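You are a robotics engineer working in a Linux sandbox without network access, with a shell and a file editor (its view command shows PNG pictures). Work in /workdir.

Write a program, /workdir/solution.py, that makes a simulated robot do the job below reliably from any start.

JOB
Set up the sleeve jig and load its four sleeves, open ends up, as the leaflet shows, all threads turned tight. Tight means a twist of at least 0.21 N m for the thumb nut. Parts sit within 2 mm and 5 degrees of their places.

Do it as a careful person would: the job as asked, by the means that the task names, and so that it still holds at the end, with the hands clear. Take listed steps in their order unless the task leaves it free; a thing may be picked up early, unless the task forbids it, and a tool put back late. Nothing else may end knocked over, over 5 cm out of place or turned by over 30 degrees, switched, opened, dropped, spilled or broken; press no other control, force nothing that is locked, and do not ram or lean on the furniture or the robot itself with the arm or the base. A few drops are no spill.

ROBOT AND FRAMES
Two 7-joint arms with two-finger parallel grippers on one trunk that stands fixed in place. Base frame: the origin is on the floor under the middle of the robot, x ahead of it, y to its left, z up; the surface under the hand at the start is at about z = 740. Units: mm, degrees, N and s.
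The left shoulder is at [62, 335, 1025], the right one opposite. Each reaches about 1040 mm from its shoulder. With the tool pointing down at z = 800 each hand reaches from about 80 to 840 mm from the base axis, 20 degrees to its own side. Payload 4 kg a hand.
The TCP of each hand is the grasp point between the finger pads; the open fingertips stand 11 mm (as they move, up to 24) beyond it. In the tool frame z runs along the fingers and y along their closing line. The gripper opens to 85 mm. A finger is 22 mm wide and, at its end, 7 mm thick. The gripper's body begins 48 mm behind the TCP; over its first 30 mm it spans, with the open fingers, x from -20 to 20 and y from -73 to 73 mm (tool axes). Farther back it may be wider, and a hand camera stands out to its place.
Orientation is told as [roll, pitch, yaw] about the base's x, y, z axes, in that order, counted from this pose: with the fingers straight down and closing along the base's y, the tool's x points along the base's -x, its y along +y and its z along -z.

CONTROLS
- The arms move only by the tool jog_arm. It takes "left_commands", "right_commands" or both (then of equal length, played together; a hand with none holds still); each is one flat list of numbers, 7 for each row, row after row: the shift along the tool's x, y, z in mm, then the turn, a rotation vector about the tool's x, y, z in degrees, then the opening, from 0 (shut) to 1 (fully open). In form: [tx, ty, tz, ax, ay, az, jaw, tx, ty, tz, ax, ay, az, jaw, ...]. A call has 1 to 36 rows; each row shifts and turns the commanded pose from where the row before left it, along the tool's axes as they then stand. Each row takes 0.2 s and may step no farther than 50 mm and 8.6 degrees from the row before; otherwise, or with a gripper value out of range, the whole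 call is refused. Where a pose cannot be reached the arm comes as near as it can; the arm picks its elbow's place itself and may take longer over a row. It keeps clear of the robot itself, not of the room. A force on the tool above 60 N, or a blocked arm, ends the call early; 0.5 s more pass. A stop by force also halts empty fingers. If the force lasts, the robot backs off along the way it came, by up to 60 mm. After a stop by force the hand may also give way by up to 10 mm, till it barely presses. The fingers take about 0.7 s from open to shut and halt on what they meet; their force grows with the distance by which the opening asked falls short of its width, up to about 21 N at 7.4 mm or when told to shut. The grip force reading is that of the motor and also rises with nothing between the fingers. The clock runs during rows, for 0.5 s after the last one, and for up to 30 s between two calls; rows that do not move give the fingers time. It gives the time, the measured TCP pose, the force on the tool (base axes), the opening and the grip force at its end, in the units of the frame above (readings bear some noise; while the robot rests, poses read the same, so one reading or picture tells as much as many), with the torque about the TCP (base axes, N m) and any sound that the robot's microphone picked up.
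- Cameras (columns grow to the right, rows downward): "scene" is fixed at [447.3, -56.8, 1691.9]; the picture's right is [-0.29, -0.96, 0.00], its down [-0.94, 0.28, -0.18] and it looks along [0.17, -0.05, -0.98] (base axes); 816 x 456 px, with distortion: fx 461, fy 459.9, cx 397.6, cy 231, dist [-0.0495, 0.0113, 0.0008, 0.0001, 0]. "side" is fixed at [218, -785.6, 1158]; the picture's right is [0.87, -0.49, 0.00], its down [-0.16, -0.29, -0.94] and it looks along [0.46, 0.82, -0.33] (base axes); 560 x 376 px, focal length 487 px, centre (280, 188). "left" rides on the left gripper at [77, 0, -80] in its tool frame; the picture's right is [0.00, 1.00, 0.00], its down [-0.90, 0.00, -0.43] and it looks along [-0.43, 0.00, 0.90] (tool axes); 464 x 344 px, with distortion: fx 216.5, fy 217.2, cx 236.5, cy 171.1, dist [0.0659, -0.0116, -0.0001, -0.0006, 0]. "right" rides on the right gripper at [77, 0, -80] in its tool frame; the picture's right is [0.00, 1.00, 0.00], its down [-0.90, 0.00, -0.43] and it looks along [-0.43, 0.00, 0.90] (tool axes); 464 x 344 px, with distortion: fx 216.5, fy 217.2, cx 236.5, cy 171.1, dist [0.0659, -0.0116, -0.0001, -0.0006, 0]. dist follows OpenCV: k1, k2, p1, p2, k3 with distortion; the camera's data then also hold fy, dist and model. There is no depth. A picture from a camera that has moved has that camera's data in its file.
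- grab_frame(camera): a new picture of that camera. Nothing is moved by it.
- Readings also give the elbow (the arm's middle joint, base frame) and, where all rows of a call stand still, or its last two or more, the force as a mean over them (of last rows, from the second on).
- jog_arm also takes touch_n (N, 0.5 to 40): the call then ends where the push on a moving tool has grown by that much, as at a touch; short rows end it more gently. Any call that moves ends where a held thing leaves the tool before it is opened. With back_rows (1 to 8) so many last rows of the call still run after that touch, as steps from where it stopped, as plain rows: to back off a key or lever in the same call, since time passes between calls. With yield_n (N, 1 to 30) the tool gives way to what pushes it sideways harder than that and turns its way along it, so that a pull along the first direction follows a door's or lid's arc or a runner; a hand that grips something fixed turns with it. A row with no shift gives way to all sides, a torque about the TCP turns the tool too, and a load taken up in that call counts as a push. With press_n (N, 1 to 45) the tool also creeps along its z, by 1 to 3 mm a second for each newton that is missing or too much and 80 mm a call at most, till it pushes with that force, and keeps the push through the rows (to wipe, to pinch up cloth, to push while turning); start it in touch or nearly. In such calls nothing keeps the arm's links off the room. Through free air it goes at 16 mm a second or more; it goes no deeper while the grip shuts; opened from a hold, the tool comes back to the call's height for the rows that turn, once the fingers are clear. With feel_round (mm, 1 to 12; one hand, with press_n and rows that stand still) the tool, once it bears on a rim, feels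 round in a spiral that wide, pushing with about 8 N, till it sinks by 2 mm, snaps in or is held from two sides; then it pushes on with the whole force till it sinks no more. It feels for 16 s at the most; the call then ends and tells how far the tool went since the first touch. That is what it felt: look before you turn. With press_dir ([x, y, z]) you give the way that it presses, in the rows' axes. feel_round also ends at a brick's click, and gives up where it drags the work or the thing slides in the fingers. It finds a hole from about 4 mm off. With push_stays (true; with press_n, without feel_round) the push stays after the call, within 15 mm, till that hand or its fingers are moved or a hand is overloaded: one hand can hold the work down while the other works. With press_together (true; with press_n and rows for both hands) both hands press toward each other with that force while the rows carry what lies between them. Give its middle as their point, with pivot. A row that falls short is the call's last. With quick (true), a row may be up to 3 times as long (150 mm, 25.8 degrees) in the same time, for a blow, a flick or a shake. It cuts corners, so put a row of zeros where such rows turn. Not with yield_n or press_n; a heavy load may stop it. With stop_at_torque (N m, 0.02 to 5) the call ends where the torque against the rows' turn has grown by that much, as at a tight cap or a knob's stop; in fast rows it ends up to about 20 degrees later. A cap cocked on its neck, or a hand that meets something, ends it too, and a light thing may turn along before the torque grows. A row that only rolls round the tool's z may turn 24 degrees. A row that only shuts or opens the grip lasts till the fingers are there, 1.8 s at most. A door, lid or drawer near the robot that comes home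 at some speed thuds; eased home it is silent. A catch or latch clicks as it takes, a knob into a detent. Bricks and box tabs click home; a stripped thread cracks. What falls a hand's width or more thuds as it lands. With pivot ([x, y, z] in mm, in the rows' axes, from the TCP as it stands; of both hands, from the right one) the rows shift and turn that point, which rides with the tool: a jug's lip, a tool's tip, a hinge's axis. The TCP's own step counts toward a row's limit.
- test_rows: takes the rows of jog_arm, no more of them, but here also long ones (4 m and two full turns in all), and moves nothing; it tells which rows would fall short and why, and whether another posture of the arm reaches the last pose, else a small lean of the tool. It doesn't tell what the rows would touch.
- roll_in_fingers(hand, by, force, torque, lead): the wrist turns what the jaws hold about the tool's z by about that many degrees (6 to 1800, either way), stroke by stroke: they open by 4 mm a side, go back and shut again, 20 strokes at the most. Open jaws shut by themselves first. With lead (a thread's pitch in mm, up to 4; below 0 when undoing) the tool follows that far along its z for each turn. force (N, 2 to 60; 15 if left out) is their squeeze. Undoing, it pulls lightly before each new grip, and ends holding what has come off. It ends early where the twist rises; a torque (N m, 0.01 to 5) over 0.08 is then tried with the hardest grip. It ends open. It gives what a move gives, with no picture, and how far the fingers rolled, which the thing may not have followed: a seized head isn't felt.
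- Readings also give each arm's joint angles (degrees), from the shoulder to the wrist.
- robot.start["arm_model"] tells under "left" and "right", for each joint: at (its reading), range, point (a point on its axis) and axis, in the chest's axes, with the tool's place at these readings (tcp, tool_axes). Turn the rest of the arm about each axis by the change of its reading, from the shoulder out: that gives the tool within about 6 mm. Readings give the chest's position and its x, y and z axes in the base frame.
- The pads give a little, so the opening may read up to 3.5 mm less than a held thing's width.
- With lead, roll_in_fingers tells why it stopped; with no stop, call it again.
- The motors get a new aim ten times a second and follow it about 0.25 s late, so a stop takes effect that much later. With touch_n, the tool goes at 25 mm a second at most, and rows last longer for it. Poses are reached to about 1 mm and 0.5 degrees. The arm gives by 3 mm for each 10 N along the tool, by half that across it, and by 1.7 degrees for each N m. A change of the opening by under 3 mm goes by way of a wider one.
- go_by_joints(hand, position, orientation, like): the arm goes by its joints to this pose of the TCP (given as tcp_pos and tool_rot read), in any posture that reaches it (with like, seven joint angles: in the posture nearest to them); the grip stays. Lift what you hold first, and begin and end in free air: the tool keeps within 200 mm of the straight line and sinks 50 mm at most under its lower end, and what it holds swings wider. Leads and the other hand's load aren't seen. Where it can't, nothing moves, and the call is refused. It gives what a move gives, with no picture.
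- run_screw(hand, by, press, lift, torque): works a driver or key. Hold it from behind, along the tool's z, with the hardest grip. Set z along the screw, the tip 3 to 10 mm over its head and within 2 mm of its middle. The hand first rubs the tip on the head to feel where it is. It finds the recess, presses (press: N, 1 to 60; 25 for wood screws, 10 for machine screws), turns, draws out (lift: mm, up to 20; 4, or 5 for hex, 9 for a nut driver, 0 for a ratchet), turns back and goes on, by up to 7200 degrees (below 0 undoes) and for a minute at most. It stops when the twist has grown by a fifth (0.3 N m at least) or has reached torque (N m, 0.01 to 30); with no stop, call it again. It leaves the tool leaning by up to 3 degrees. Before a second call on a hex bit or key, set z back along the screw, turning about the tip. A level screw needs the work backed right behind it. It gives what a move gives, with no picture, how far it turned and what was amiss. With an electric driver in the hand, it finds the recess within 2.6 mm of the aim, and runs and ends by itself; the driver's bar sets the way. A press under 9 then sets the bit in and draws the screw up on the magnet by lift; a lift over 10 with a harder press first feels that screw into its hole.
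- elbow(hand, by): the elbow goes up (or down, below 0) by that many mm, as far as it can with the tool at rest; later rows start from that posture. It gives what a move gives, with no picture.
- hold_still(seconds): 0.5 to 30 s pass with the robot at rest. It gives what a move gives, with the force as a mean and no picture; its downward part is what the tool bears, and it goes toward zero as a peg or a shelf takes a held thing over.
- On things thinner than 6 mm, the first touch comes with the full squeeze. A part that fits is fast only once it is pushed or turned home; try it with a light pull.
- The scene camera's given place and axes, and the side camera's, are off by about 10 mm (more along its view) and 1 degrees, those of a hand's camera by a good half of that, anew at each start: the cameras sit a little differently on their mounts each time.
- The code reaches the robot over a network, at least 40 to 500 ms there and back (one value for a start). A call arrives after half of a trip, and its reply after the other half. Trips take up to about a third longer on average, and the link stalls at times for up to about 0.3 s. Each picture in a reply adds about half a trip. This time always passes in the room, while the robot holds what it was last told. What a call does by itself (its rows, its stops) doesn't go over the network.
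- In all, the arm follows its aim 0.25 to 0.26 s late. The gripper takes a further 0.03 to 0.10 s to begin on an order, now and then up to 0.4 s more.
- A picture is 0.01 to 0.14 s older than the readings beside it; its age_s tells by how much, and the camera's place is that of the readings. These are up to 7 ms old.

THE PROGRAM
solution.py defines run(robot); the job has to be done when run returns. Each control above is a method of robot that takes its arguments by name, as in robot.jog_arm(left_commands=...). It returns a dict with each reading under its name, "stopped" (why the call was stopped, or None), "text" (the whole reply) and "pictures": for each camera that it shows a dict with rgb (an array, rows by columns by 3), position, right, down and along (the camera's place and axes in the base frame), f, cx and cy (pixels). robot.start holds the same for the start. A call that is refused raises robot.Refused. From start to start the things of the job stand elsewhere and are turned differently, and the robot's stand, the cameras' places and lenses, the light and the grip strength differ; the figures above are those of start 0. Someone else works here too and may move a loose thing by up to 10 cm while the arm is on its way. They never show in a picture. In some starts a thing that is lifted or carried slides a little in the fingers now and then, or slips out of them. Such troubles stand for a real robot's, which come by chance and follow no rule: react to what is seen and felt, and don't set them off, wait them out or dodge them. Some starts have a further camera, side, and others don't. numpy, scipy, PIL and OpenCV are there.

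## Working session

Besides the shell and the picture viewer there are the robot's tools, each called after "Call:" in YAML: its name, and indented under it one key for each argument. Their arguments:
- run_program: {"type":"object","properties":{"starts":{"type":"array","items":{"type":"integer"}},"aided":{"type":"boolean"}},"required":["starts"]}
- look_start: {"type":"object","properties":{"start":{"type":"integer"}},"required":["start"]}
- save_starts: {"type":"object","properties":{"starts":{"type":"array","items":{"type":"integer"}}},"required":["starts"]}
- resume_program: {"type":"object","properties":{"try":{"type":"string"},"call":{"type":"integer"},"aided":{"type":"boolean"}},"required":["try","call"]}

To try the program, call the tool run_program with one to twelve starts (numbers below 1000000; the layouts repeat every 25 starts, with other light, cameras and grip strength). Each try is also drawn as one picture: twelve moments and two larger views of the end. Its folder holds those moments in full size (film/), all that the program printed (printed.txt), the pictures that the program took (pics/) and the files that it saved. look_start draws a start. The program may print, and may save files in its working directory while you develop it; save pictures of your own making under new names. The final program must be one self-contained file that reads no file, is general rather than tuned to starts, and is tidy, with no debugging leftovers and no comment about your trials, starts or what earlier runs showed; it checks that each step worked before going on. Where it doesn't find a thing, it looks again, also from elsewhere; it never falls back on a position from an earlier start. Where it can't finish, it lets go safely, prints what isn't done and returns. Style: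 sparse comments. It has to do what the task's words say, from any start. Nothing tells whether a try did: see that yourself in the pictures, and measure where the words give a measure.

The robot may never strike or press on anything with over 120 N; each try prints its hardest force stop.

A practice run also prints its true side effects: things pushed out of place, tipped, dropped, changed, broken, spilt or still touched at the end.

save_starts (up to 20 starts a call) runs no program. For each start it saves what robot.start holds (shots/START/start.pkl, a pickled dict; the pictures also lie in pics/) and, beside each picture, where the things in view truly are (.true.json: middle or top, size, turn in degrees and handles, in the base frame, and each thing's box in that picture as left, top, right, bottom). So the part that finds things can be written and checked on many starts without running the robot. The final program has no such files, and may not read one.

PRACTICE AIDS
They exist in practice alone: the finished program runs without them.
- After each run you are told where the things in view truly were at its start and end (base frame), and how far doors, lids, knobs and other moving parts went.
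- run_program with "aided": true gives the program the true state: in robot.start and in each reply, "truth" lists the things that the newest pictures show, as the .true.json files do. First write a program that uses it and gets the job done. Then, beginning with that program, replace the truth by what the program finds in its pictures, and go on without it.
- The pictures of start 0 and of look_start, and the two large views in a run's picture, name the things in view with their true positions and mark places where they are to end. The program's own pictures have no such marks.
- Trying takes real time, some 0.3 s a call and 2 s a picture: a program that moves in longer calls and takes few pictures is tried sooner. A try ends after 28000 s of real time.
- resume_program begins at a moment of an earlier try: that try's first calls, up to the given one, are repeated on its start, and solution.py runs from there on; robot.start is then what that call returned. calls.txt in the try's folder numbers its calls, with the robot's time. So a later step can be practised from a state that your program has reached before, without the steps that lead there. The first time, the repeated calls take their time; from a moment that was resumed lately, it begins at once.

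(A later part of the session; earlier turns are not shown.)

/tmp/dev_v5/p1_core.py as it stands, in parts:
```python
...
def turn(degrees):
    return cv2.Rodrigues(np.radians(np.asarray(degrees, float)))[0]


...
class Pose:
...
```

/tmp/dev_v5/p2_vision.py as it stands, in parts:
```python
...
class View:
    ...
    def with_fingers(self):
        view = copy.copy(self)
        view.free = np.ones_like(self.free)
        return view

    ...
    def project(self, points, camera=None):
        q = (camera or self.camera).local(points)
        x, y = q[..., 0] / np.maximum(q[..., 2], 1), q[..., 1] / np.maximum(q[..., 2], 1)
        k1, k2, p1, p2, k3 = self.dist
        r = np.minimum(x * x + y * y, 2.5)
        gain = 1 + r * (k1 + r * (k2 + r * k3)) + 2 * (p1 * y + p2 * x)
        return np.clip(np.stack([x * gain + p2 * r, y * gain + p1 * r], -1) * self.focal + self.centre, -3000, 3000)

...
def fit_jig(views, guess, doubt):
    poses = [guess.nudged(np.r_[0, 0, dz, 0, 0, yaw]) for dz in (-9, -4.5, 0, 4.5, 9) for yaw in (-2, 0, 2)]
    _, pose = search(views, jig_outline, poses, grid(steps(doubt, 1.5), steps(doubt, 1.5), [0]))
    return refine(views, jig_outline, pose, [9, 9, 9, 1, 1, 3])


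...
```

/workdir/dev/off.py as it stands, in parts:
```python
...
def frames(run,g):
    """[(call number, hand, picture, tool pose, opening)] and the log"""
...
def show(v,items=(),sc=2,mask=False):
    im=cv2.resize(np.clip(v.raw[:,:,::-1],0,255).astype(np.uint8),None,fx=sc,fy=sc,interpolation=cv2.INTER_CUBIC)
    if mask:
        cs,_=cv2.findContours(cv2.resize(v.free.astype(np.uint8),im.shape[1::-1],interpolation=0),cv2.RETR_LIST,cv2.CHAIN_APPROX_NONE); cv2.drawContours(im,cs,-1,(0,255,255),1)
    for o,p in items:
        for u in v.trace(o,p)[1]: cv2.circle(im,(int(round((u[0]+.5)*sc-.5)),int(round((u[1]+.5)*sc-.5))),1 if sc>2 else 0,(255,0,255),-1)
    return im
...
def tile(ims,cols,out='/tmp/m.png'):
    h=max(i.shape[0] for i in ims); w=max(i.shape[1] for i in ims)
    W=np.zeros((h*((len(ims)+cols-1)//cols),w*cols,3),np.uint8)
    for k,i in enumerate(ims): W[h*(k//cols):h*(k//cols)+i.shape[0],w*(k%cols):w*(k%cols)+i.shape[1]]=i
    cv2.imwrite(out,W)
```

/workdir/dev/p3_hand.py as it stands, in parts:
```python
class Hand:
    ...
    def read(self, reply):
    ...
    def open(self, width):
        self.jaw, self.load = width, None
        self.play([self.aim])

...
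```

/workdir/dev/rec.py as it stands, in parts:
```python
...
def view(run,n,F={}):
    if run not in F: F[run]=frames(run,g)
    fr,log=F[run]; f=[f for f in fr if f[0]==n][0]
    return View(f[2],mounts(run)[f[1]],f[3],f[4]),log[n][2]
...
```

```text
[226 725] held aluminium sleeve [ 0.1 -0.   0.1] [-0.1 -0.7 -0. ] truth-est [-0.4  0.4 -0.7] tilt 0 yaw 120.0 jig [ 0.4  0.1 -0. ] -0.06 0.87
[231 734] gap 0.59 [ 0.1 -1.3  0.4]
[234 737] seated? aluminium sleeve 30 mm right of the middle [-0.4  0.1 -0.9] 0.56 1.0 open 1.24 truth-est [ 0.4 -0.3  0.6] tilt 0 yaw 120.0
[234 737] ----- copper sleeve 74 mm right of the middle
[234 737] cost 76.12
[234 737] grip plan right [ 637.2 -464.8  818.1] 90.0 [-0. -0.  0.] (7.4, 25) slant 0.0
[236 741] examined copper sleeve [ 637.4 -465.   779. ] [ 0. -0.  1.] 0.67 0.65 truth-est [-0.4  0.  -1. ] tilt 0 yaw 90.0
[244 754] kept 0.64 slid 0.65 [-0.9 -0.2  0.9] [-0.   0.1 -0. ] 0.3
[244 754] held copper sleeve [-0.1 -0.1 -0.1] [-0.  -0.7 -0. ] truth-est [ 0.3 -0.2  0. ] tilt 0 yaw 105.0 jig [ 0.4 -0.1  0. ] -0.06 0.9
[250 763] gap 0.54 [ 0.5  0.7 -0.1]
[253 766] seated? copper sleeve 74 mm right of the middle [ 0.4  0.2 -1.9] 0.5 0.79 open 1.62 truth-est [-0.3 -0.4  1.6] tilt 0 yaw 105.0
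The jig is set up and loaded.
real time 1353 cpu 109

start 56: the program ran to its end; ended at 1261 s after 278 calls; force stops 0; side effects: none; picture: runs/016_start56/film.png
truly, at the start (base frame, mm): blue nest middle [743.0, -83.0, 753.0], turned 142.0 degrees; aluminium sleeve middle [643.0, -315.0, 778.0], turned 90.0 degrees; red nest middle [758.0, 116.0, 753.0], turned 32.0 degrees; copper sleeve middle [643.0, -275.0, 778.0], turned 90.0 degrees; blue nest middle [469.0, -92.0, 753.0], turned -169.0 degrees; aluminium sleeve middle [687.0, -275.0, 778.0], turned 90.0 degrees; red nest middle [524.0, 126.0, 753.0], turned -148.0 degrees; copper sleeve middle [687.0, -315.0, 778.0], turned 90.0 degrees; guide bridge middle [790.0, -70.0, 759.0], turned -90.0 degrees; thumb nut middle [451.0, 83.0, 748.0], turned -100.0 degrees; thumb nut middle [518.0, 182.0, 748.0], turned -119.0 degrees
truly, at the end (base frame, mm): blue nest middle [655.0, -100.0, 786.0], turned 128.0 degrees; aluminium sleeve middle [643.0, -315.0, 778.0], turned 90.0 degrees; red nest middle [655.0, -143.0, 786.0], turned 33.0 degrees; copper sleeve middle [643.0, -275.0, 778.0], turned 90.0 degrees; blue nest middle [655.0, 4.0, 786.0], turned -154.0 degrees; aluminium sleeve middle [687.0, -275.0, 778.0], turned 90.0 degrees; red nest middle [655.0, -39.0, 786.0], turned -163.0 degrees; copper sleeve middle [687.0, -315.0, 778.0], turned 90.0 degrees; guide bridge middle [655.0, -70.0, 814.0], turned -90.0 degrees; thumb nut middle [451.0, 83.0, 748.0], turned -100.0 degrees; thumb nut middle [518.0, 182.0, 748.0], turned -119.0 degrees; centring bush middle [595.0, -610.0, 749.0], turned 90.0 degrees; gripper body middle [648.0, -465.0, 769.0], turned -90.0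 degrees; gripper body middle [648.0, -545.0, 769.0], turned -90.0 degrees; centring bush middle [650.0, -610.0, 749.0], turned 90.0 degrees
 seen
[251 1098] ----- guide bridge
[255 1107] bridge [ 553.1 -252.5  770.9] [-40.1  63.9  51.8] 0.05 truth-est [101.9 182.5  43.1] tilt 0 yaw -90.0
[255 1107] bridge [836.4 -84.7 805.7] [ -7.1 -23.6  -1.6] 0.39 truth-est [-181.4   14.7    8.3] tilt 0 yaw -90.0
[255 1107] bridge [836.7 -63.7 787.9] [-5.  57.5 -7. ] 0.77 truth-est [-181.7   -6.3   26.1] tilt 0 yaw -90.0
[255 1107] cost 302.5
[255 1107] grip plan right [831.9 -89.1 800.1] 89.86 [  3.9 -19.8   0. ] (np.float64(16.30274338974914), 34) slant 90.0
[257 1141] examined guide bridge [832.9 -53.  785.4] [0.9 0.  0.5] 0.34 0.13 truth-est [-177.9  -17.    28.6] tilt 0 yaw -90.0
guide bridge: the guide bridge is not as it was seen
[259 1145] ----- guide bridge
[263 1157] bridge [697.7 -71.  751.8] [ 0.4  1.7 -0.4] 0.38 truth-est [-42.7   1.   62.2] tilt 0 yaw -90.0
[263 1157] bridge [850.6 -57.9 787.3] [-14.2 -24.4  -3.4] 0.34 truth-est [-195.6  -12.1   26.7] tilt 0 yaw -90.0
[263 1157] bridge [867.2  -5.6 753.8] [  3.2 -15.7   2.3] 0.36 truth-est [-212.2  -64.4   60.2] tilt 0 yaw -90.0
[265 1192] bridge [698.7 -78.4 745.5] [  1.  -10.5  -0.6] 0.33 truth-est [-43.7   8.4  68.5] tilt 0 yaw -90.0
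[265 1192] bridge [847.7 -79.2 805.1] [10.2 42.8 -4.2] 0.32 truth-est [-192.7    9.2    8.9] tilt 0 yaw -90.0
[265 1192] bridge [839.1 -70.4 769. ] [-0.6 60.6  1. ] 0.44 truth-est [-184.1    0.4   45. ] tilt 0 yaw -90.0
[265 1192] cost 246.27
[265 1192] grip plan right [836.3 -95.5 783.3] -88.87 [  0.4 -20.    0. ] (np.float64(14.76690988706855), 33) slant 90.0
[267 1225] examined guide bridge [843.8 -70.6 767.8] [0.9 0.  0.4] 0.51 0.14 truth-est [-188.8    0.6   46.2] tilt 0 yaw -90.0
guide bridge: the guide bridge is not as it was seen
[269 1230] ----- guide bridge
[273 1237] bridge [838.9 -68.6 770.4] [-2.3 61.  -1.8] 0.61 truth-est [-183.9   -1.4   43.6] tilt 0 yaw -90.0
[273 1237] cost 265.56
[273 1237] grip plan right [ 835.3 -118.1  781.8] 90.15 [ -2.7 -20.    0. ] (np.float64(14.561088836885574), 33) slant 90.0
[275 1250] examined guide bridge [840.7 -85.9 770.2] [0.9 0.  0.4] 0.81 0.07 truth-est [-185.7   15.9   43.8] tilt 0 yaw -90.0
guide bridge: the guide bridge is not as it was seen
This step could not be finished.
Not done: guide bridge; thumb nut 128 mm left of the middle; thumb nut 128 mm right of the middle; aluminium sleeve 74 mm left of the middle; copper sleeve 30 mm left of the middle; aluminium sleeve 30 mm right of the middle; copper sleeve 74 mm right of the middle
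real time 2214 cpu 885

start 57: the program ran to its end; ended at 771 s after 256 calls; force stops 0; side effects: none; picture: runs/016_start57/film.png
truly, at the start (base frame, mm): blue nest middle [642.0, -172.0, 753.0], turned 52.0 degrees; aluminium sleeve middle [543.0, -415.0, 778.0], turned 90.0 degrees; red nest middle [474.0, -117.0, 753.0], turned 113.0 degrees; copper sleeve middle [543.0, -375.0, 778.0], turned 90.0 degrees; blue nest middle [487.0, 92.0, 753.0], turned -44.0 degrees; aluminium sleeve middle [587.0, -375.0, 778.0], turned 90.0 degrees; red nest middle [351.0, -26.0, 753.0], turned -60.0 degrees; copper sleeve middle [587.0, -415.0, 778.0], turned 90.0 degrees; guide bridge middle [705.0, -151.0, 759.0], turned -90.0 degrees; thumb nut middle [721.0, 70.0, 748.0], turned -27.0 degrees; thumb nut middle [544.0, 179.0, 748.0], turned -125.0 degrees
truly, at the end (base frame, mm): blue nest middle [555.0, -200.0, 786.0], turned 51.0 degrees; aluminium sleeve middle [555.0, -199.0, 813.0], turned 120.0 degrees; red nest middle [555.0, -244.0, 786.0], turned 113.0 degrees; copper sleeve middle [555.0, -140.0, 813.0], turned 120.0 degrees; blue nest middle [555.0, -95.0, 786.0], turned -59.0 degrees; aluminium sleeve middle [555.0, -95.0, 814.0], turned 120.0 degrees; red nest middle [555.0, -140.0, 786.0], turned -31.0 degrees; copper sleeve middle [556.0, -244.0, 813.0], turned 105.0 degrees; guide bridge middle [555.0, -170.0, 814.0], turned -90.0 degrees; thumb nut middle [555.0, -298.0, 827.0], turned 164.0 degrees; thumb nut middle [555.0, -42.0, 827.0], turned 109.0 degrees; gripper body middle [548.0, -565.0, 769.0], turned -90.0 degrees; gripper body middle [548.0, -645.0, 769.0], turned -90.0 degrees; centring bush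 middle [495.0, -710.0, 749.0], turned 90.0 degrees; centring bush middle [550.0, -710.0, 749.0], turned 90.0 degrees
.  0.  1.] 0.64 0.99 truth-est [-0.6 -0.4 -0.6] tilt 0 yaw 90.0
[194 666] kept 0.63 slid 0.69 [-0.3 -0.2  2.2] [ 0.  -0.7 -0. ] 2.47
[194 666] held aluminium sleeve [ 0.4 -0.2  0.3] [-0.2  0.1  0. ] truth-est [-0.7 -0.5 -1.4] tilt 1 yaw 120.0 jig [-0.4  0.5 -0. ] -0.07 0.98
[199 674] gap 1.73 [-0.3 -0.1  1.3]
[202 677] seated? aluminium sleeve 74 mm left of the middle [-0.3  0.2  4. ] 0.52 0.9 open 1.84 truth-est [-0.3  0.9 -3. ] tilt 0 yaw 120.0
[202 677] ----- copper sleeve 30 mm left of the middle
[202 677] cost 64.42
[202 677] grip plan right [ 543.6 -375.   817.7] 75.0 [-0. -0.  0.] (7.4, 25) slant 0.0
[204 682] examined copper sleeve [ 543.5 -374.6  778.6] [0. 0. 1.] 0.7 0.83 truth-est [-0.5 -0.4 -0.6] tilt 0 yaw 90.0
[212 696] kept 0.65 slid 0.68 [-0.5 -0.3  1.1] [-0. -0.  0.] 0.32
[212 696] held copper sleeve [ 0.3 -0.3  0.2] [ 0.2 -0.5  0. ] truth-est [ 0.1 -0.3  0.1] tilt 0 yaw 120.0 jig [-0.   0.4 -0. ] -0.09 0.96
[217 705] gap 0.32 [ 0.1 -0.5  0.8]
[220 708] seated? copper sleeve 30 mm left of the middle [-0.4 -0.3 -0.1] 0.71 1.0 open 2.0 truth-est [-0.2  0.4  0.2] tilt 0 yaw 120.0
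[220 708] ----- aluminium sleeve 30 mm right of the middle
[220 708] cost 76.43
[220 708] grip plan right [ 543.6 -415.   817.7] 75.0 [-0. -0.  0.] (7.4, 25) slant 0.0
[222 712] examined aluminium sleeve [ 543.2 -415.   778.6] [-0. -0.  1.] 0.61 0.82 truth-est [-0.2 -0.  -0.6] tilt 0 yaw 90.0
[230 725] kept 0.62 slid 0.62 [-0.1 -0.3 -0.1] [0. 0. 0.] 0.0
[230 725] held aluminium sleeve [-0.1 -0.3 -0.1] [-0.1 -0.1  0. ] truth-est [-0.9 -0.2 -0.7] tilt 0 yaw 120.0 jig [ 0.1  0.2 -0. ] -0.07 0.98
[232 731] gap 0.81 [ 0.4  0.5 -0.3]
[235 734] seated? aluminium sleeve 30 mm right of the middle [0.2 0.4 3.7] 0.62 0.95 open 1.94 truth-est [-0.7  0.7 -3.6] tilt 0 yaw 120.0
[235 734] ----- copper sleeve 74 mm right of the middle
[235 734] cost 76.05
[235 734] grip plan right [ 587.6 -415.   817.7] 75.0 [-0. -0.  0.] (7.4, 25) slant 0.0
[237 738] examined copper sleeve [ 587.4 -415.   778.6] [-0. -0.  1.] 0.69 0.81 truth-est [-0.4  0.  -0.6] tilt 0 yaw 90.0
[248 754] kept 0.46 slid 0.52 [-0.6 -0.3  0. ] [ 0.  -0.5  0. ] 0.69
[248 754] held copper sleeve [-0.2 -0.3 -0.1] [ 0.  0. -0.] truth-est [-0.5 -0.2  0. ] tilt 0 yaw 105.0 jig [ 0.2  0.1 -0. ] -0.06 0.98
[252 762] gap 0.58 [ 0.3 -0.2  1. ]
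[255 764] seated? copper sleeve 74 mm right of the middle [0.4 0.1 1. ] 0.68 1.0 open 2.26 truth-est [ 0.2  0.1 -0.9] tilt 0 yaw 105.0
The jig is set up and loaded.
real time 1331 cpu 93

start 59: the program ran to its end; ended at 786 s after 262 calls; force stops 0; side effects: none; picture: runs/016_start59/film.png
truly, at the start (base frame, mm): blue nest middle [614.0, 179.0, 753.0], turned -80.0 degrees; aluminium sleeve middle [593.0, -365.0, 778.0], turned 90.0 degrees; red nest middle [681.0, -18.0, 753.0], turned -83.0 degrees; copper sleeve middle [593.0, -325.0, 778.0], turned 90.0 degrees; blue nest middle [505.0, -6.0, 753.0], turned 86.0 degrees; aluminium sleeve middle [637.0, -325.0, 778.0], turned 90.0 degrees; red nest middle [674.0, 68.0, 753.0], turned -61.0 degrees; copper sleeve middle [637.0, -365.0, 778.0], turned 90.0 degrees; guide bridge middle [740.0, -101.0, 759.0], turned -86.0 degrees; thumb nut middle [697.0, 170.0, 748.0], turned -37.0 degrees; thumb nut middle [537.0, 254.0, 748.0], turned 105.0 degrees; gripper body middle [598.0, -515.0, 769.0], turned -90.0 degrees
truly, at the end (base frame, mm): blue nest middle [605.0, -46.0, 786.0], turned -95.0 degrees; aluminium sleeve middle [606.0, -150.0, 813.0], turned 105.0 degrees; red nest middle [605.0, -194.0, 786.0], turned -83.0 degrees; copper sleeve middle [606.0, -90.0, 813.0], turned 120.0 degrees; blue nest middle [605.0, -150.0, 786.0], turned 71.0 degrees; aluminium sleeve middle [604.0, -45.0, 813.0], turned 120.0 degrees; red nest middle [605.0, -90.0, 786.0], turned -76.0 degrees; copper sleeve middle [605.0, -194.0, 813.0], turned 105.0 degrees; guide bridge middle [605.0, -120.0, 814.0], turned -90.0 degrees; thumb nut middle [605.0, -248.0, 827.0], turned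 138.0 degrees; thumb nut middle [605.0, 8.0, 827.0], turned 38.0 degrees; gripper body middle [598.0, -515.0, 769.0], turned -90.0 degrees; centring bush middle [545.0, -660.0, 749.0], turned 90.0 degrees; gripper body middle [598.0, -595.0, 769.0], turned -90.0 degrees; centring bush middle [600.0, -660.0, 749.0], turned 90.0 degrees
] 0.78 0.99 truth-est [-0.2 -0.8 -0.6] tilt 0 yaw 90.0
[200 680] kept 0.39 slid 0.42 [-0.  -0.3  1. ] [-0.3  0.  -0. ] 0.82
[200 680] held aluminium sleeve [ 0.3 -0.2  0.2] [ 0.2 -0.1  0. ] truth-est [ 0.  -0.5  0.6] tilt 0 yaw 120.0 jig [ 0.2 -0.  -0. ] -0.04 0.97
[203 686] gap 0.35 [ 0.  -0.8  0.6]
[206 690] seated? aluminium sleeve 74 mm left of the middle [-0.3 -0.4  0.8] 0.58 0.92 open 1.74 truth-est [-0.8  1.  -0.7] tilt 0 yaw 120.0
[206 690] ----- copper sleeve 30 mm left of the middle
[206 690] cost 64.51
[206 690] grip plan right [ 593.1 -324.4  817.7] 90.0 [-0. -0.  0.] (7.4, 25) slant 0.0
[208 694] examined copper sleeve [ 593.2 -324.1  778.6] [-0.  0.  1.] 0.66 0.85 truth-est [-0.2 -0.9 -0.6] tilt 0 yaw 90.0
[218 710] kept 0.49 slid 0.56 [ 0.1 -0.3  1.1] [ 0.1 -0.8 -0. ] 2.02
[218 710] held copper sleeve [ 0.1 -0.4  0.1] [-0.1  0.9  0. ] truth-est [-0.  -0.9  0.1] tilt 0 yaw 120.0 jig [ 0.2  0.1 -0. ] -0.07 0.95
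[220 716] gap 0.71 [0.4 0.1 1.1]
[223 719] seated? copper sleeve 30 mm left of the middle [ 0.5  0.2 -0.8] 0.54 0.85 open 1.99 truth-est [ 0.5 -0.6  0.9] tilt 0 yaw 120.0
[223 719] ----- aluminium sleeve 30 mm right of the middle
[223 719] cost 76.46
[223 719] grip plan right [ 593.1 -364.4  817.7] 90.0 [-0. -0.  0.] (7.4, 25) slant 0.0
[225 724] examined aluminium sleeve [ 593.2 -364.2  778.6] [-0.  0.  1.] 0.58 0.94 truth-est [-0.2 -0.8 -0.6] tilt 0 yaw 90.0
[234 738] kept 0.61 slid 0.63 [-0.5 -0.2  1.1] [ 0.  0. -0.] 0.29
[234 738] held aluminium sleeve [ 0.2 -0.2  0.1] [-0.1 -0.6 -0. ] truth-est [ 0.1 -0.1  0. ] tilt 1 yaw 105.0 jig [0.3 0.2 0. ] -0.06 1.0
[240 748] gap 0.52 [-1.  -0.5  1.3]
[243 751] seated? aluminium sleeve 30 mm right of the middle [ 0.8  0.  -0.6] 0.58 0.96 open 1.69 truth-est [ 0.3 -0.4  0.8] tilt 0 yaw 105.0
[243 751] ----- copper sleeve 74 mm right of the middle
[243 751] cost 76.09
[243 751] grip plan right [ 637.1 -364.4  817.7] 90.0 [-0. -0.  0.] (7.4, 25) slant 0.0
[245 755] examined copper sleeve [ 637.2 -364.6  778.6] [ 0. -0.  1.] 0.73 0.74 truth-est [-0.2 -0.4 -0.6] tilt 0 yaw 90.0
[255 770] kept 0.71 slid 0.71 [ 0.  -0.4  0. ] [0. 0. 0.] 0.0
[255 770] held copper sleeve [ 0.  -0.4  0. ] [-0.1 -0.2 -0. ] truth-est [-0.1 -0.2 -0.1] tilt 1 yaw 105.0 jig [ 0.4 -0.1  0. ] -0.06 0.96
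[258 777] gap 0.48 [-0.6  0.9  0.5]
[261 780] seated? copper sleeve 74 mm right of the middle [ 0.3  0.1 -0.9] 0.62 1.0 open 1.85 truth-est [-0.2 -0.5  1. ] tilt 0 yaw 105.0
The jig is set up and loaded.
real time 1342 cpu 96

start 60: the program ran to its end; ended at 753 s after 246 calls; force stops 0; side effects: none; picture: runs/016_start60/film.png
truly, at the start (base frame, mm): blue nest middle [342.0, -98.0, 753.0], turned -51.0 degrees; aluminium sleeve middle [543.0, -415.0, 778.0], turned 90.0 degrees; red nest middle [679.0, 158.0, 753.0], turned -69.0 degrees; copper sleeve middle [543.0, -375.0, 778.0], turned 90.0 degrees; blue nest middle [730.0, 153.0, 753.0], turned -123.0 degrees; aluminium sleeve middle [587.0, -375.0, 778.0], turned 90.0 degrees; red nest middle [459.0, -56.0, 753.0], turned 60.0 degrees; copper sleeve middle [587.0, -415.0, 778.0], turned 90.0 degrees; guide bridge middle [696.0, -245.0, 758.0], turned -84.0 degrees; thumb nut middle [635.0, 84.0, 748.0], turned 146.0 degrees; thumb nut middle [444.0, -188.0, 748.0], turned 155.0 degrees; gripper body middle [548.0, -565.0, 769.0], turned -90.0 degrees; leaflet middle [864.0, -69.0, 873.0], turned -92.0 degrees
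truly, at the end (base frame, mm): blue nest middle [555.0, -200.0, 786.0], turned -51.0 degrees; aluminium sleeve middle [555.0, -200.0, 813.0], turned 120.0 degrees; red nest middle [555.0, -140.0, 786.0], turned -85.0 degrees; copper sleeve middle [556.0, -140.0, 813.0], turned 120.0 degrees; blue nest middle [555.0, -96.0, 786.0], turned -153.0 degrees; aluminium sleeve middle [555.0, -96.0, 813.0], turned 120.0 degrees; red nest middle [555.0, -244.0, 786.0], turned 31.0 degrees; copper sleeve middle [555.0, -244.0, 813.0], turned 105.0 degrees; guide bridge middle [556.0, -170.0, 814.0], turned -90.0 degrees; thumb nut middle [555.0, -42.0, 827.0], turned 37.0 degrees; thumb nut middle [555.0, -298.0, 827.0], turned -15.0 degrees; gripper body middle [548.0, -565.0, 769.0], turned -90.0 degrees; gripper body middle [548.0, -645.0, 769.0], turned -90.0 degrees; centring bush middle [495.0, -710.0, 749.0], turned 90.0 degrees; centring bush middle [550.0, -710.0, 749.0], turned 90.0 degrees
374.6  778.4] [0. 0. 1.] 0.7 1.0 truth-est [-0.3 -0.4 -0.4] tilt 0 yaw 90.0
[181 644] kept 0.65 slid 0.65 [0.2 0.1 0.1] [0. 0. 0.] 0.0
[181 644] held aluminium sleeve [0.2 0.1 0.1] [-0.  -0.5 -0. ] truth-est [ 0.1 -0.2 -0.2] tilt 0 yaw 120.0 jig [0.  0.1 0. ] -0.03 0.97
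[187 654] gap 0.56 [0.1 0.3 0.5]
[190 657] seated? aluminium sleeve 74 mm left of the middle [-0.1 -0.1  0.4] 0.62 0.93 open 1.82 truth-est [ 0.2 -0.  -0. ] tilt 0 yaw 120.0
[190 657] ----- copper sleeve 30 mm left of the middle
[190 657] cost 64.55
[190 657] grip plan right [ 543.1 -375.1  817.4] 75.0 [ 0.  0. -0.] (7.4, 25) slant 0.0
[192 661] examined copper sleeve [ 543.3 -375.2  778.3] [ 0. -0.  1.] 0.72 0.83 truth-est [-0.3  0.2 -0.3] tilt 0 yaw 90.0
[201 676] kept 0.65 slid 0.7 [-0.6 -0.   0. ] [-0.  -0.2 -0. ] 0.21
[201 676] held copper sleeve [-0.4 -0.  -0.2] [-0.  -0.6 -0. ] truth-est [-0.2 -0.1 -0.4] tilt 0 yaw 120.0 jig [ 0.3  0.1 -0. ] -0.04 0.99
[207 686] gap 1.08 [-0.2  0.4  0.2]
[210 689] seated? copper sleeve 30 mm left of the middle [0.5 0.  0.1] 0.58 0.79 open 2.02 truth-est [ 0.6 -0.2  0.2] tilt 0 yaw 120.0
[210 689] ----- aluminium sleeve 30 mm right of the middle
[210 689] cost 76.51
[210 689] grip plan right [ 543.1 -415.1  817.4] 75.0 [ 0.  0. -0.] (7.4, 25) slant 0.0
[212 693] examined aluminium sleeve [ 543.4 -415.2  778.3] [-0. -0.  1.] 0.73 0.98 truth-est [-0.4  0.2 -0.3] tilt 0 yaw 90.0
[221 708] kept 0.66 slid 0.66 [-0.3 -0.  -0.2] [0. 0. 0.] 0.0
[221 708] held aluminium sleeve [-0.3 -0.  -0.2] [-0.  -0.2 -0. ] truth-est [ 0.2 -0.5  0. ] tilt 0 yaw 120.0 jig [0.2 0.1 0. ] -0.02 0.99
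[226 717] gap 0.68 [-0.4  0.8  0.4]
[229 720] seated? aluminium sleeve 30 mm right of the middle [ 0.6 -0.1  0.4] 0.65 0.97 open 1.74 truth-est [-0.6 -0.1 -0.1] tilt 0 yaw 120.0
[229 720] ----- copper sleeve 74 mm right of the middle
[229 720] cost 76.15
[229 720] grip plan right [ 587.1 -415.   817.4] 75.0 [ 0.  0. -0.] (7.4, 25) slant 0.0
[231 724] examined copper sleeve [ 587.1 -415.   778.3] [-0. -0.  1.] 0.75 0.84 truth-est [-0.1  0.  -0.3] tilt 0 yaw 90.0
[239 737] kept 0.57 slid 0.6 [-0.6  0.1 -0.9] [-0.1 -0.9 -0. ] 1.06
[239 737] held copper sleeve [-0.5  0.1 -0.3] [ 0.   0.4 -0. ] truth-est [-0.2 -0.2  0.1] tilt 1 yaw 105.0 jig [0.2 0.1 0. ] -0.0 1.0
[242 744] gap 0.87 [ 0.5 -0.9  1.8]
[245 746] seated? copper sleeve 74 mm right of the middle [-0.3  0.  -0.3] 0.69 0.94 open 2.36 truth-est [ 0.4 -0.2  0.6] tilt 0 yaw 105.0
The jig is set up and loaded.
real time 1279 cpu 89

start 61: the program ran to its end; ended at 779 s after 251 calls; force stops 0; side effects: none; picture: runs/016_start61/film.png
truly, at the start (base frame, mm): blue nest middle [488.0, 111.0, 753.0], turned -124.0 degrees; aluminium sleeve middle [593.0, -265.0, 778.0], turned 90.0 degrees; red nest middle [596.0, 159.0, 753.0], turned 6.0 degrees; copper sleeve middle [593.0, -225.0, 778.0], turned 90.0 degrees; blue nest middle [692.0, 258.0, 753.0], turned -134.0 degrees; aluminium sleeve middle [637.0, -225.0, 778.0], turned 90.0 degrees; red nest middle [688.0, -7.0, 753.0], turned -23.0 degrees; copper sleeve middle [637.0, -265.0, 778.0], turned 90.0 degrees; guide bridge middle [762.0, -106.0, 758.0], turned -93.0 degrees; thumb nut middle [358.0, 172.0, 748.0], turned -77.0 degrees; thumb nut middle [643.0, 213.0, 748.0], turned -179.0 degrees; gripper body middle [598.0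, -415.0, 769.0], turned -90.0 degrees
truly, at the end (base frame, mm): blue nest middle [605.0, -50.0, 786.0], turned -124.0 degrees; aluminium sleeve middle [605.0, -50.0, 813.0], turned 105.0 degrees; red nest middle [605.0, 10.0, 786.0], turned -8.0 degrees; copper sleeve middle [605.0, 9.0, 813.0], turned 105.0 degrees; blue nest middle [605.0, 54.0, 786.0], turned -157.0 degrees; aluminium sleeve middle [605.0, 55.0, 813.0], turned 120.0 degrees; red nest middle [605.0, -94.0, 786.0], turned -24.0 degrees; copper sleeve middle [605.0, -94.0, 813.0], turned 105.0 degrees; guide bridge middle [605.0, -20.0, 814.0], turned -90.0 degrees; thumb nut middle [605.0, -148.0, 827.0], turned 115.0 degrees; thumb nut middle [605.0, 108.0, 827.0], turned 115.0 degrees; centring bush middle [545.0, -560.0, 749.0], turned 90.0 degrees; gripper body middle [598.0, -415.0, 769.0], turned -90.0 degrees; gripper body middle [598.0, -495.0, 769.0], turned -90.0 degrees; centring bush middle [600.0, -560.0, 749.0], turned 90.0 degrees
.] 0.55 0.94 truth-est [-0.1  0.2 -0.4] tilt 0 yaw 90.0
[194 678] kept 0.36 slid 0.38 [-0.6 -0.1  0. ] [-0.  -0.2  0. ] 0.28
[194 678] held aluminium sleeve [-0.3 -0.1 -0.2] [ 0.  -0.1  0. ] truth-est [-0.1  0.3  0.3] tilt 0 yaw 120.0 jig [-0.3  0.4 -0. ] -0.1 1.0
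[198 686] gap 0.86 [-0.2 -0.3 -0.1]
[201 689] seated? aluminium sleeve 74 mm left of the middle [0.  0.1 0.8] 0.6 0.93 open 2.11 truth-est [-0.4  1.  -0.6] tilt 0 yaw 120.0
[201 689] ----- copper sleeve 30 mm left of the middle
[201 689] cost 64.7
[201 689] grip plan right [ 593.3 -225.1  817.5] 90.0 [-0. -0.  0.] (7.4, 25) slant 0.0
[203 694] examined copper sleeve [ 593.1 -225.5  778.4] [-0. -0.  1.] 0.78 0.83 truth-est [-0.1  0.5 -0.4] tilt 0 yaw 90.0
[211 708] kept 0.61 slid 0.63 [-0.3 -0.2 -0.8] [-0.1 -0.6 -0. ] 0.62
[211 708] held copper sleeve [-0.4 -0.2 -0.3] [ 0.  -0.3  0. ] truth-est [-0.3  0.5 -0.1] tilt 0 yaw 105.0 jig [-0.   0.2 -0. ] -0.14 0.99
[213 713] gap 1.11 [1.  0.4 0. ]
[216 716] seated? copper sleeve 30 mm left of the middle [ 0.  -0.2  0.1] 0.62 1.0 open 2.12 truth-est [-0.3 -0.7  0.1] tilt 0 yaw 105.0
[216 716] ----- aluminium sleeve 30 mm right of the middle
[216 716] cost 76.62
[216 716] grip plan right [ 593.2 -265.1  817.5] 75.0 [-0. -0.  0.] (7.4, 25) slant 0.0
[218 720] examined aluminium sleeve [ 593.1 -265.2  778.4] [-0.  0.  1.] 0.67 0.83 truth-est [-0.1  0.2 -0.4] tilt 0 yaw 90.0
[226 734] kept 0.52 slid 0.53 [-0.8 -0.1 -0.1] [ 0.  -0.2  0. ] 0.29
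[226 734] held aluminium sleeve [-0.5 -0.1 -0.3] [-0.  -0.2 -0. ] truth-est [-0.4 -0.   0.3] tilt 0 yaw 105.0 jig [ 0.   0.3 -0. ] -0.1 0.96
[228 740] gap 0.89 [0.1 0.7 0.2]
[231 743] seated? aluminium sleeve 30 mm right of the middle [ 0.3 -0.   0.5] 0.69 0.92 open 1.88 truth-est [-0.5  0.1 -0.3] tilt 0 yaw 105.0
[231 743] ----- copper sleeve 74 mm right of the middle
[231 743] cost 76.14
[231 743] grip plan right [ 637.2 -265.2  817.5] 75.0 [-0. -0.  0.] (7.4, 25) slant 0.0
[233 746] examined copper sleeve [ 637.2 -265.3  778.4] [ 0. -0.  1.] 0.77 0.81 truth-est [-0.2  0.3 -0.4] tilt 0 yaw 90.0
[241 759] kept 0.51 slid 0.52 [-0.6 -0.   0. ] [ 0.  -0.2  0. ] 0.35
[241 759] held copper sleeve [-0.3 -0.  -0.2] [ 0.  -0.3  0. ] truth-est [ 0.1 -0.1  0.4] tilt 0 yaw 104.0 jig [0.2 0.1 0. ] -0.09 1.0
[247 769] gap 1.15 [-0.4  0.6  0.3]
[250 772] seated? copper sleeve 74 mm right of the middle [ 0.3 -0.2 -0.1] 0.67 0.96 open 1.91 truth-est [-0.4  0.3  0.3] tilt 0 yaw 105.0
The jig is set up and loaded.
real time 1303 cpu 97

start 62: the program ran to its end; ended at 768 s after 239 calls; force stops 0; side effects: none; picture: runs/016_start62/film.png
truly, at the start (base frame, mm): blue nest middle [512.0, -167.0, 753.0], turned -13.0 degrees; aluminium sleeve middle [593.0, -365.0, 778.0], turned 90.0 degrees; red nest middle [720.0, 138.0, 753.0], turned 25.0 degrees; copper sleeve middle [593.0, -325.0, 778.0], turned 90.0 degrees; blue nest middle [701.0, 207.0, 753.0], turned -156.0 degrees; aluminium sleeve middle [637.0, -325.0, 778.0], turned 90.0 degrees; red nest middle [433.0, -107.0, 753.0], turned -121.0 degrees; copper sleeve middle [637.0, -365.0, 778.0], turned 90.0 degrees; guide bridge middle [736.0, -136.0, 759.0], turned -86.0 degrees; thumb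 nut middle [395.0, -8.0, 748.0], turned -110.0 degrees; thumb nut middle [456.0, 229.0, 748.0], turned 85.0 degrees
truly, at the end (base frame, mm): blue nest middle [605.0, -150.0, 786.0], turned -13.0 degrees; aluminium sleeve middle [605.0, -150.0, 813.0], turned 105.0 degrees; red nest middle [605.0, -90.0, 786.0], turned 25.0 degrees; copper sleeve middle [605.0, -90.0, 813.0], turned 120.0 degrees; blue nest middle [605.0, -45.0, 786.0], turned 174.0 degrees; aluminium sleeve middle [605.0, -45.0, 813.0], turned 120.0 degrees; red nest middle [605.0, -194.0, 786.0], turned -136.0 degrees; copper sleeve middle [604.0, -194.0, 813.0], turned 106.0 degrees; guide bridge middle [605.0, -120.0, 814.0], turned -90.0 degrees; thumb nut middle [605.0, -248.0, 827.0], turned 56.0 degrees; thumb nut middle [605.0, 8.0, 827.0], turned -42.0 degrees; gripper body middle [598.0, -515.0, 769.0], turned -90.0 degrees; centring bush middle [545.0, -660.0, 749.0], turned 90.0 degrees; gripper body middle [598.0, -595.0, 769.0], turned -90.0 degrees; centring bush middle [600.0, -660.0, 749.0], turned 90.0 degrees
1.] 0.56 0.98 truth-est [ 0.2 -0.4 -0.6] tilt 0 yaw 90.0
[183 666] kept 0.51 slid 0.49 [ 0.1 -0.1 -0.9] [-0.1 -0.5 -0. ] 0.32
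[183 666] held aluminium sleeve [-0.3 -0.  -0.2] [ 0.   0.1 -0. ] truth-est [-0.3  0.4 -0.2] tilt 1 yaw 120.0 jig [ 0.3  0.4 -0. ] 0.03 0.78
[189 676] gap 1.13 [-0.4 -0.3  0.5]
[192 680] seated? aluminium sleeve 74 mm left of the middle [-0.1  0.3 -0.4] 0.6 0.94 open 1.9 truth-est [0.4 0.6 0.5] tilt 0 yaw 120.0
[192 680] ----- copper sleeve 30 mm left of the middle
[192 680] cost 64.57
[192 680] grip plan right [ 592.9 -324.8  817.8] -15.0 [-0. -0.  0.] (7.4, 25) slant 0.0
[194 685] examined copper sleeve [ 592.8 -324.7  778.6] [-0.  0.  1.] 0.58 0.83 truth-est [ 0.2 -0.3 -0.6] tilt 0 yaw 90.0
[202 699] kept 0.46 slid 0.52 [ 6.3 -0.3 -0.1] [ 0.2 15.4 -0. ] 19.1
[202 699] held copper sleeve [-0.4 -0.1 -0.3] [-0.1 -0.3  0. ] truth-est [-0.3 -0.1 -0.2] tilt 0 yaw 120.0 jig [ 0.4  0.2 -0. ] 0.06 0.88
[204 705] gap 0.78 [0.2 0.5 0.4]
[207 708] seated? copper sleeve 30 mm left of the middle [0.  0.2 0.6] 0.6 1.0 open 2.04 truth-est [ 0.3 -0.4 -0.5] tilt 0 yaw 120.0
[207 708] ----- aluminium sleeve 30 mm right of the middle
[207 708] cost 76.5
[207 708] grip plan right [ 593.  -364.8  817.8] -15.0 [-0. -0.  0.] (7.4, 25) slant 0.0
[209 712] examined aluminium sleeve [ 592.9 -364.8  778.6] [-0. -0.  1.] 0.59 0.9 truth-est [ 0.1 -0.2 -0.6] tilt 0 yaw 90.0
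[218 728] kept 0.39 slid 0.44 [ 3.1 -0.1 -0.3] [ 0.1  7.8 -0. ] 9.81
[218 728] held aluminium sleeve [-0.5 -0.2 -0.3] [-0.1 -0.2  0. ] truth-est [-0.6 -0.2  0. ] tilt 0 yaw 105.0 jig [ 0.3 -0.   0. ] 0.08 0.88
[220 734] gap 0.86 [0.1 0.  0.8]
[223 737] seated? aluminium sleeve 30 mm right of the middle [-0.   0.2  0.2] 0.62 0.88 open 1.42 truth-est [ 0.3 -0.4 -0.1] tilt 0 yaw 105.0
[223 737] ----- copper sleeve 74 mm right of the middle
[223 737] cost 76.1
[223 737] grip plan right [ 637.  -364.7  817.8] -15.0 [-0. -0.  0.] (7.4, 25) slant 0.0
[225 741] examined copper sleeve [ 637.  -364.8  778.6] [-0. -0.  1.] 0.53 0.76 truth-est [ 0.  -0.2 -0.6] tilt 0 yaw 90.0
[233 754] kept 0.42 slid 0.55 [ 7.4 -0.2 -0.1] [ 0.1 17.1 -0. ] 21.51
[233 754] held copper sleeve [-0.4 -0.1 -0.2] [-0.1 -0.7 -0. ] truth-est [ 0.5  0.1 -0.3] tilt 0 yaw 106.0 jig [ 0.2  0.1 -0. ] 0.07 0.85
[235 760] gap 0.48 [ 0.1 -0.2 -0.1]
[238 764] seated? copper sleeve 74 mm right of the middle [ 0.1 -0.3 -1.3] 0.6 0.94 open 1.81 truth-est [-0.9  0.1  1.4] tilt 0 yaw 106.0
The jig is set up and loaded.
real time 1301 cpu 91
```

```bash
cd /workdir; for r in runs/016_*; do echo "== $r $(grep -h calibrated $r/printed.txt | sed 's/.*\] \[\(.*\)\] /\1 /' | tr '\n' '|')"; grep -v '^\[' $r/printed.txt | cut -c1-160 | grep -v -e "real time" -e "is set up" | uniq -c | head -5; done; grep -A22 -m1 -e "----- guide" runs/016_start51/printed.txt | cut -c1-200; echo;  grep -A16 -m1 -e "----- guide" runs/016_start56/printed.txt | cut -c1-200
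```

```text
== runs/016_start50  605.3 -169.6  785.1 -0.1 0.81| 605.6 -169.4  784.8 -0.09 0.85|
== runs/016_start51  555.  -219.4  784.9 -0.09 0.79| 555.2 -219.4  784.8 0.04 0.82|
      1 guide bridge: the guide bridge slipped out of the fingers
      1 guide bridge: the guide bridge is not seated
      9 guide bridge: the fingers missed the guide bridge
      1 guide bridge: the fingers met something beside the guide bridge
      1 This step could not be finished.
== runs/016_start52  555.  -219.7  784.9 0.08 0.75| 555.  -219.9  784.9 0.07 0.86|
== runs/016_start53  654.8 -169.7  784.8 -0.05 0.85| 654.9 -169.5  784.6 -0.05 0.87|
      1 blue nest 30 mm right of the middle: the fingers missed the blue nest
== runs/016_start54  604.9 -220.   785.1 0.02 0.72| 605.1 -219.9  784.7 0.01 0.85|
== runs/016_start55  605.  -219.8  785.5 -0.04 0.62| 605.2 -219.8  785.1 -0.04 0.59| 605.2 -219.9  785.2 -0.03 0.58|
== runs/016_start56 653.5 -68.4 784.8 -0.63 0.5|653.5 -68.4 784.8 -0.6 0.5|654.7 -70.2 784.7 0.02 0.79|
      1 red nest 74 mm right of the middle: the fingers missed the red nest
      1 guide bridge: the guide bridge is not seated
      1 guide bridge: no guide bridge was found
      4 guide bridge: the guide bridge is not as it was seen
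      1 guide bridge: no guide bridge was found
== runs/016_start57  555.5 -170.1  785.1 -0.06 0.85| 555.3 -170.2  784.8 -0.07 0.82|
== runs/016_start59  605.  -119.6  785.1 -0.06 0.81| 605.2 -119.5  785.  -0.06 0.82|
== runs/016_start60  555.  -169.8  784.9 -0.01 0.84| 554.8 -169.9  785.  -0.01 0.85|
== runs/016_start61 605.2 -20.1 785.  -0.09 0.86|605.  -20.2 784.8 -0.09 0.7|
      1 blue nest 74 mm left of the middle: the fingers missed the blue nest
== runs/016_start62  604.7 -119.8  785.1 0.06 0.7| 604.8 -119.9  784.5 0.05 0.84|
[104 228] ----- guide bridge
[104 228] cost 7.42
[104 228] grip plan right [ 676.8 -237.   778.1] 89.79 [ 0.1 -2.   0. ] (np.float64(30.00000000000034), 48) slant 0.0
[106 230] examined guide bridge [ 676.6 -236.6  759.5] [-0.  0.  1.] 0.87 1.0 truth-est [ 0.4 -0.4 -0.5] tilt 0 yaw -90.0
guide bridge: the guide bridge slipped out of the fingers
[112 243] ----- guide bridge
[115 246] seated? guide bridge [ 0.   0.  -9.5] 0.17 0.93 open 1.0 truth-est [ 76.   -9.7 -59.4] tilt 180 yaw -90.0
[121 261] seated? guide bridge [ 0.  -0.1 19.8] 0.12 0.54 open 1.0 truth-est [ 76.   -9.5 -88.7] tilt 180 yaw -90.0
guide bridge: the guide bridge is not seated
[123 265] ----- guide bridge
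[127 274] bridge [ 631.2 -228.7  745.9] [ 0.2 -3.4  0.2] 0.72 truth-est [-0.2 -0.3 -0.9] tilt 180 yaw -90.0
[127 274] cost 272.99
[127 274] grip plan right [ 634.8 -228.7  770.2] 90.23 [ 0.2 16.6 -0. ] (np.float64(31.61098005683408), 50) slant 20.0
[129 308] examined guide bridge [ 631.4 -228.6  746.1] [-0.  0.  1.] 0.75 1.0 truth-est [-0.4 -0.4 -1.1] tilt 180 yaw -90.0
guide bridge: the fingers missed the guide bridge
[134 318] ----- guide bridge
[138 329] bridge [ 628.  -228.5  744.7] [ 0.1  2.7 -0.1] 0.77 truth-est [-0.  -0.5  0.3] tilt 180 yaw -90.0
[138 329] cost 280.03
[138 329] grip plan right [ 631.8 -228.5  769.8] -90.1 [ 0.2 17.7 -0. ] (np.float64(31.56596523969756), 50) slant 15.0
[140 364] examined guide bridge [ 628.3 -228.7  745.1] [ 0.1 -0.   1. ] 0.68 1.0 truth-est [-0.3 -0.3 -0.1] tilt 180 yaw -90.0
guide bridge: the fingers missed the guide bridge
[145 375] ----- guide bridge
[149 382] bridge [ 630.9 -228.7  745.8] [ 0.1  4.9 -0.1] 0.75 truth-est [ 0.1 -0.3 -0.8] tilt 180 yaw -90.0

[111 261] ----- guide bridge
[115 269] bridge [789.9 -69.6 760.7] [-0.6 -4.2  0.1] 0.6 truth-est [ 0.1 -0.4 -1.7] tilt 0 yaw -90.0
[115 269] cost 50.77
[115 269] grip plan right [788.  -72.  782.7] -88.9 [11.4 -9.1  0. ] (np.float64(30.757398370229225), 49) slant 12.0
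[118 287] examined guide bridge [790.8 -67.  760.9] [-0.1 -0.   1. ] 0.45 1.0 truth-est [-0.8 -3.  -1.9] tilt 0 yaw -90.0
[127 302] kept 0.29 slid 0.3 [-0.   0.3 -0.1] [ 0.   1.5 -0.1] 11.01
[127 302] held guide bridge [-0.3  0.3 -0.2] [ 0.  -0.1  0. ] truth-est [-0.3 -2.9 -2.8] tilt 9 yaw -90.0 jig [ 0.4  0.1 -0. ] -0.61 0.25
[129 306] gap 11.86 [1.  2.7 0.6]
[130 308] gap 10.86 [ 2.6  2.7 -2.5]
[131 311] gap 3.46 [-1.3  1.4  9.2]
[132 312] gap 3.46 [-1.4  1.1  9. ]
[135 316] seated? guide bridge [ 0.9 -0.1 -1.8] 0.22 1.0 open 1.0 truth-est [ 0.6 -1.5  2. ] tilt 0 yaw -90.0
[141 330] seated? guide bridge [-0.2  0.1 -2.9] 0.19 1.0 open 1.0 truth-est [ 1.6 -1.7  3.1] tilt 0 yaw -90.0
guide bridge: the guide bridge is not seated
[143 334] ----- guide bridge
[147 344] bridge [ 773.5 -122.4  759.8] [  0.   0. -22.] 0.0 truth-est [-118.5   52.4   54.2] tilt 0 yaw -90.0
[147 344] bridge [837.8 -82.4 805.2] [  0.6 -28.    1.3] 0.4 truth-est [-182.8   12.4    8.8] tilt 0 yaw -90.0
```

View /workdir/runs/016_start51/film.png

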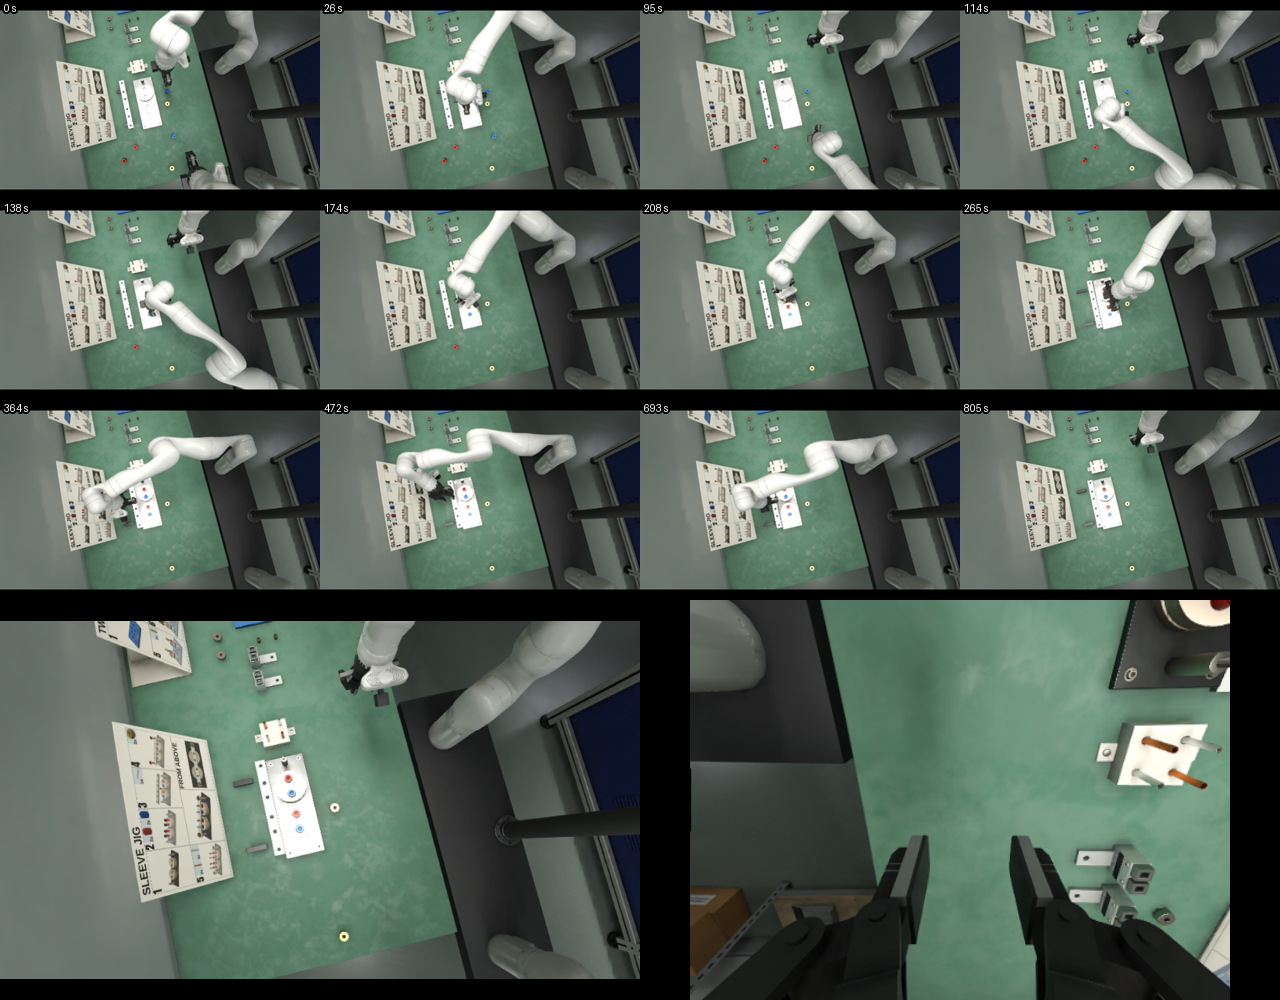

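```bash
cd /workdir && grep calibrated runs/016_start5[56]/printed.txt; cat > /tmp/t76.py <<'E'
exec(open('/workdir/dev/rec.py').read())
run,h=sys.argv[1],sys.argv[2]
fr,log=frames(run,g); L=open(f'/workdir/runs/{run}/printed.txt').read()
n=int(re.findall(r'\[(\d+) \d+\] calibrated '+h,L)[-1])
V=[view(run,f[0])[0] for f in fr if f[1]==h and f[0]<=n]
m=re.findall(r'calibrated %s \[.*?\] \[(.*?)\] (\S+)'%h,L)[-1]; jig=Pose(np.array(m[0].split(),float),turn(float(m[1])*Z))
p=[f[2] for f in fr if f[1]==h][0]; print({k:v for k,v in p.items() if k!='rgb'})
ims=[]
for v in V:
    im=show(v.with_fingers(),[(jig_outline,jig),(fingertip_outline,v.tool)],sc=3); u=np.clip(v.project(jig.pos).astype(int),[100,75],v.size-[100,75])
    ims.append(im[(u[1]-75)*3:(u[1]+75)*3,(u[0]-100)*3:(u[0]+100)*3])
    print(fit_jig([v],jig,21)[1])
tile(ims,3)
E
python3 /tmp/t76.py 016_start56 right
```

```text
runs/016_start55/printed.txt:[13 28] calibrated right [ 5.2 -1.1  7.8 -0.2  0.5 -0.5] [ 605.  -219.8  785.5] -0.04 0.62
runs/016_start55/printed.txt:[24 59] calibrated left [ 0.1  1.   5.4 -0.2 -0.1  0.2] [ 605.2 -219.8  785.1] -0.04 0.59
runs/016_start55/printed.txt:[30 80] calibrated left [ 0.1  1.1  5.4 -0.1 -0.1  0.2] [ 605.2 -219.9  785.2] -0.03 0.58
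runs/016_start56/printed.txt:[17 39] calibrated right [ 2.7  9.3 -6.8  0.6  0.6  0.6] [653.5 -68.4 784.8] -0.63 0.5
runs/016_start56/printed.txt:[23 63] calibrated right [ 2.7  9.3 -6.8  0.6  0.6  0.5] [653.5 -68.4 784.8] -0.6 0.5
runs/016_start56/printed.txt:[34 103] calibrated left [ 1.2 -1.4 -0.5  0.8  0.4 -0. ] [654.7 -70.2 784.7] 0.02 0.79
{'position': array([ 560.08,   18.24, 1099.16]), 'right': array([ 1., -0., -0.]), 'down': array([ 0.  , -0.9 ,  0.43]), 'along': array([-0.  , -0.43, -0.9 ]), 'f': 216.5, 'cx': 236.5, 'cy': 171.1, 'fy': 217.2, 'dist': array([ 0.07, -0.01, -0.  , -0.  ,  0.  ]), 'model': 'radial', 'age_s': 0.03, 'file': '/workdir/runs/016_start56/pics/004_right.png'}
0.4417808219178082
0.6296296296296297
0.6587677725118484
0.593103448275862
0.3698630136986301
0.4315068493150685
0.4931506849315068
0.5034246575342466
0.4417808219178082
0.4657534246575342
0.2945205479452055
```

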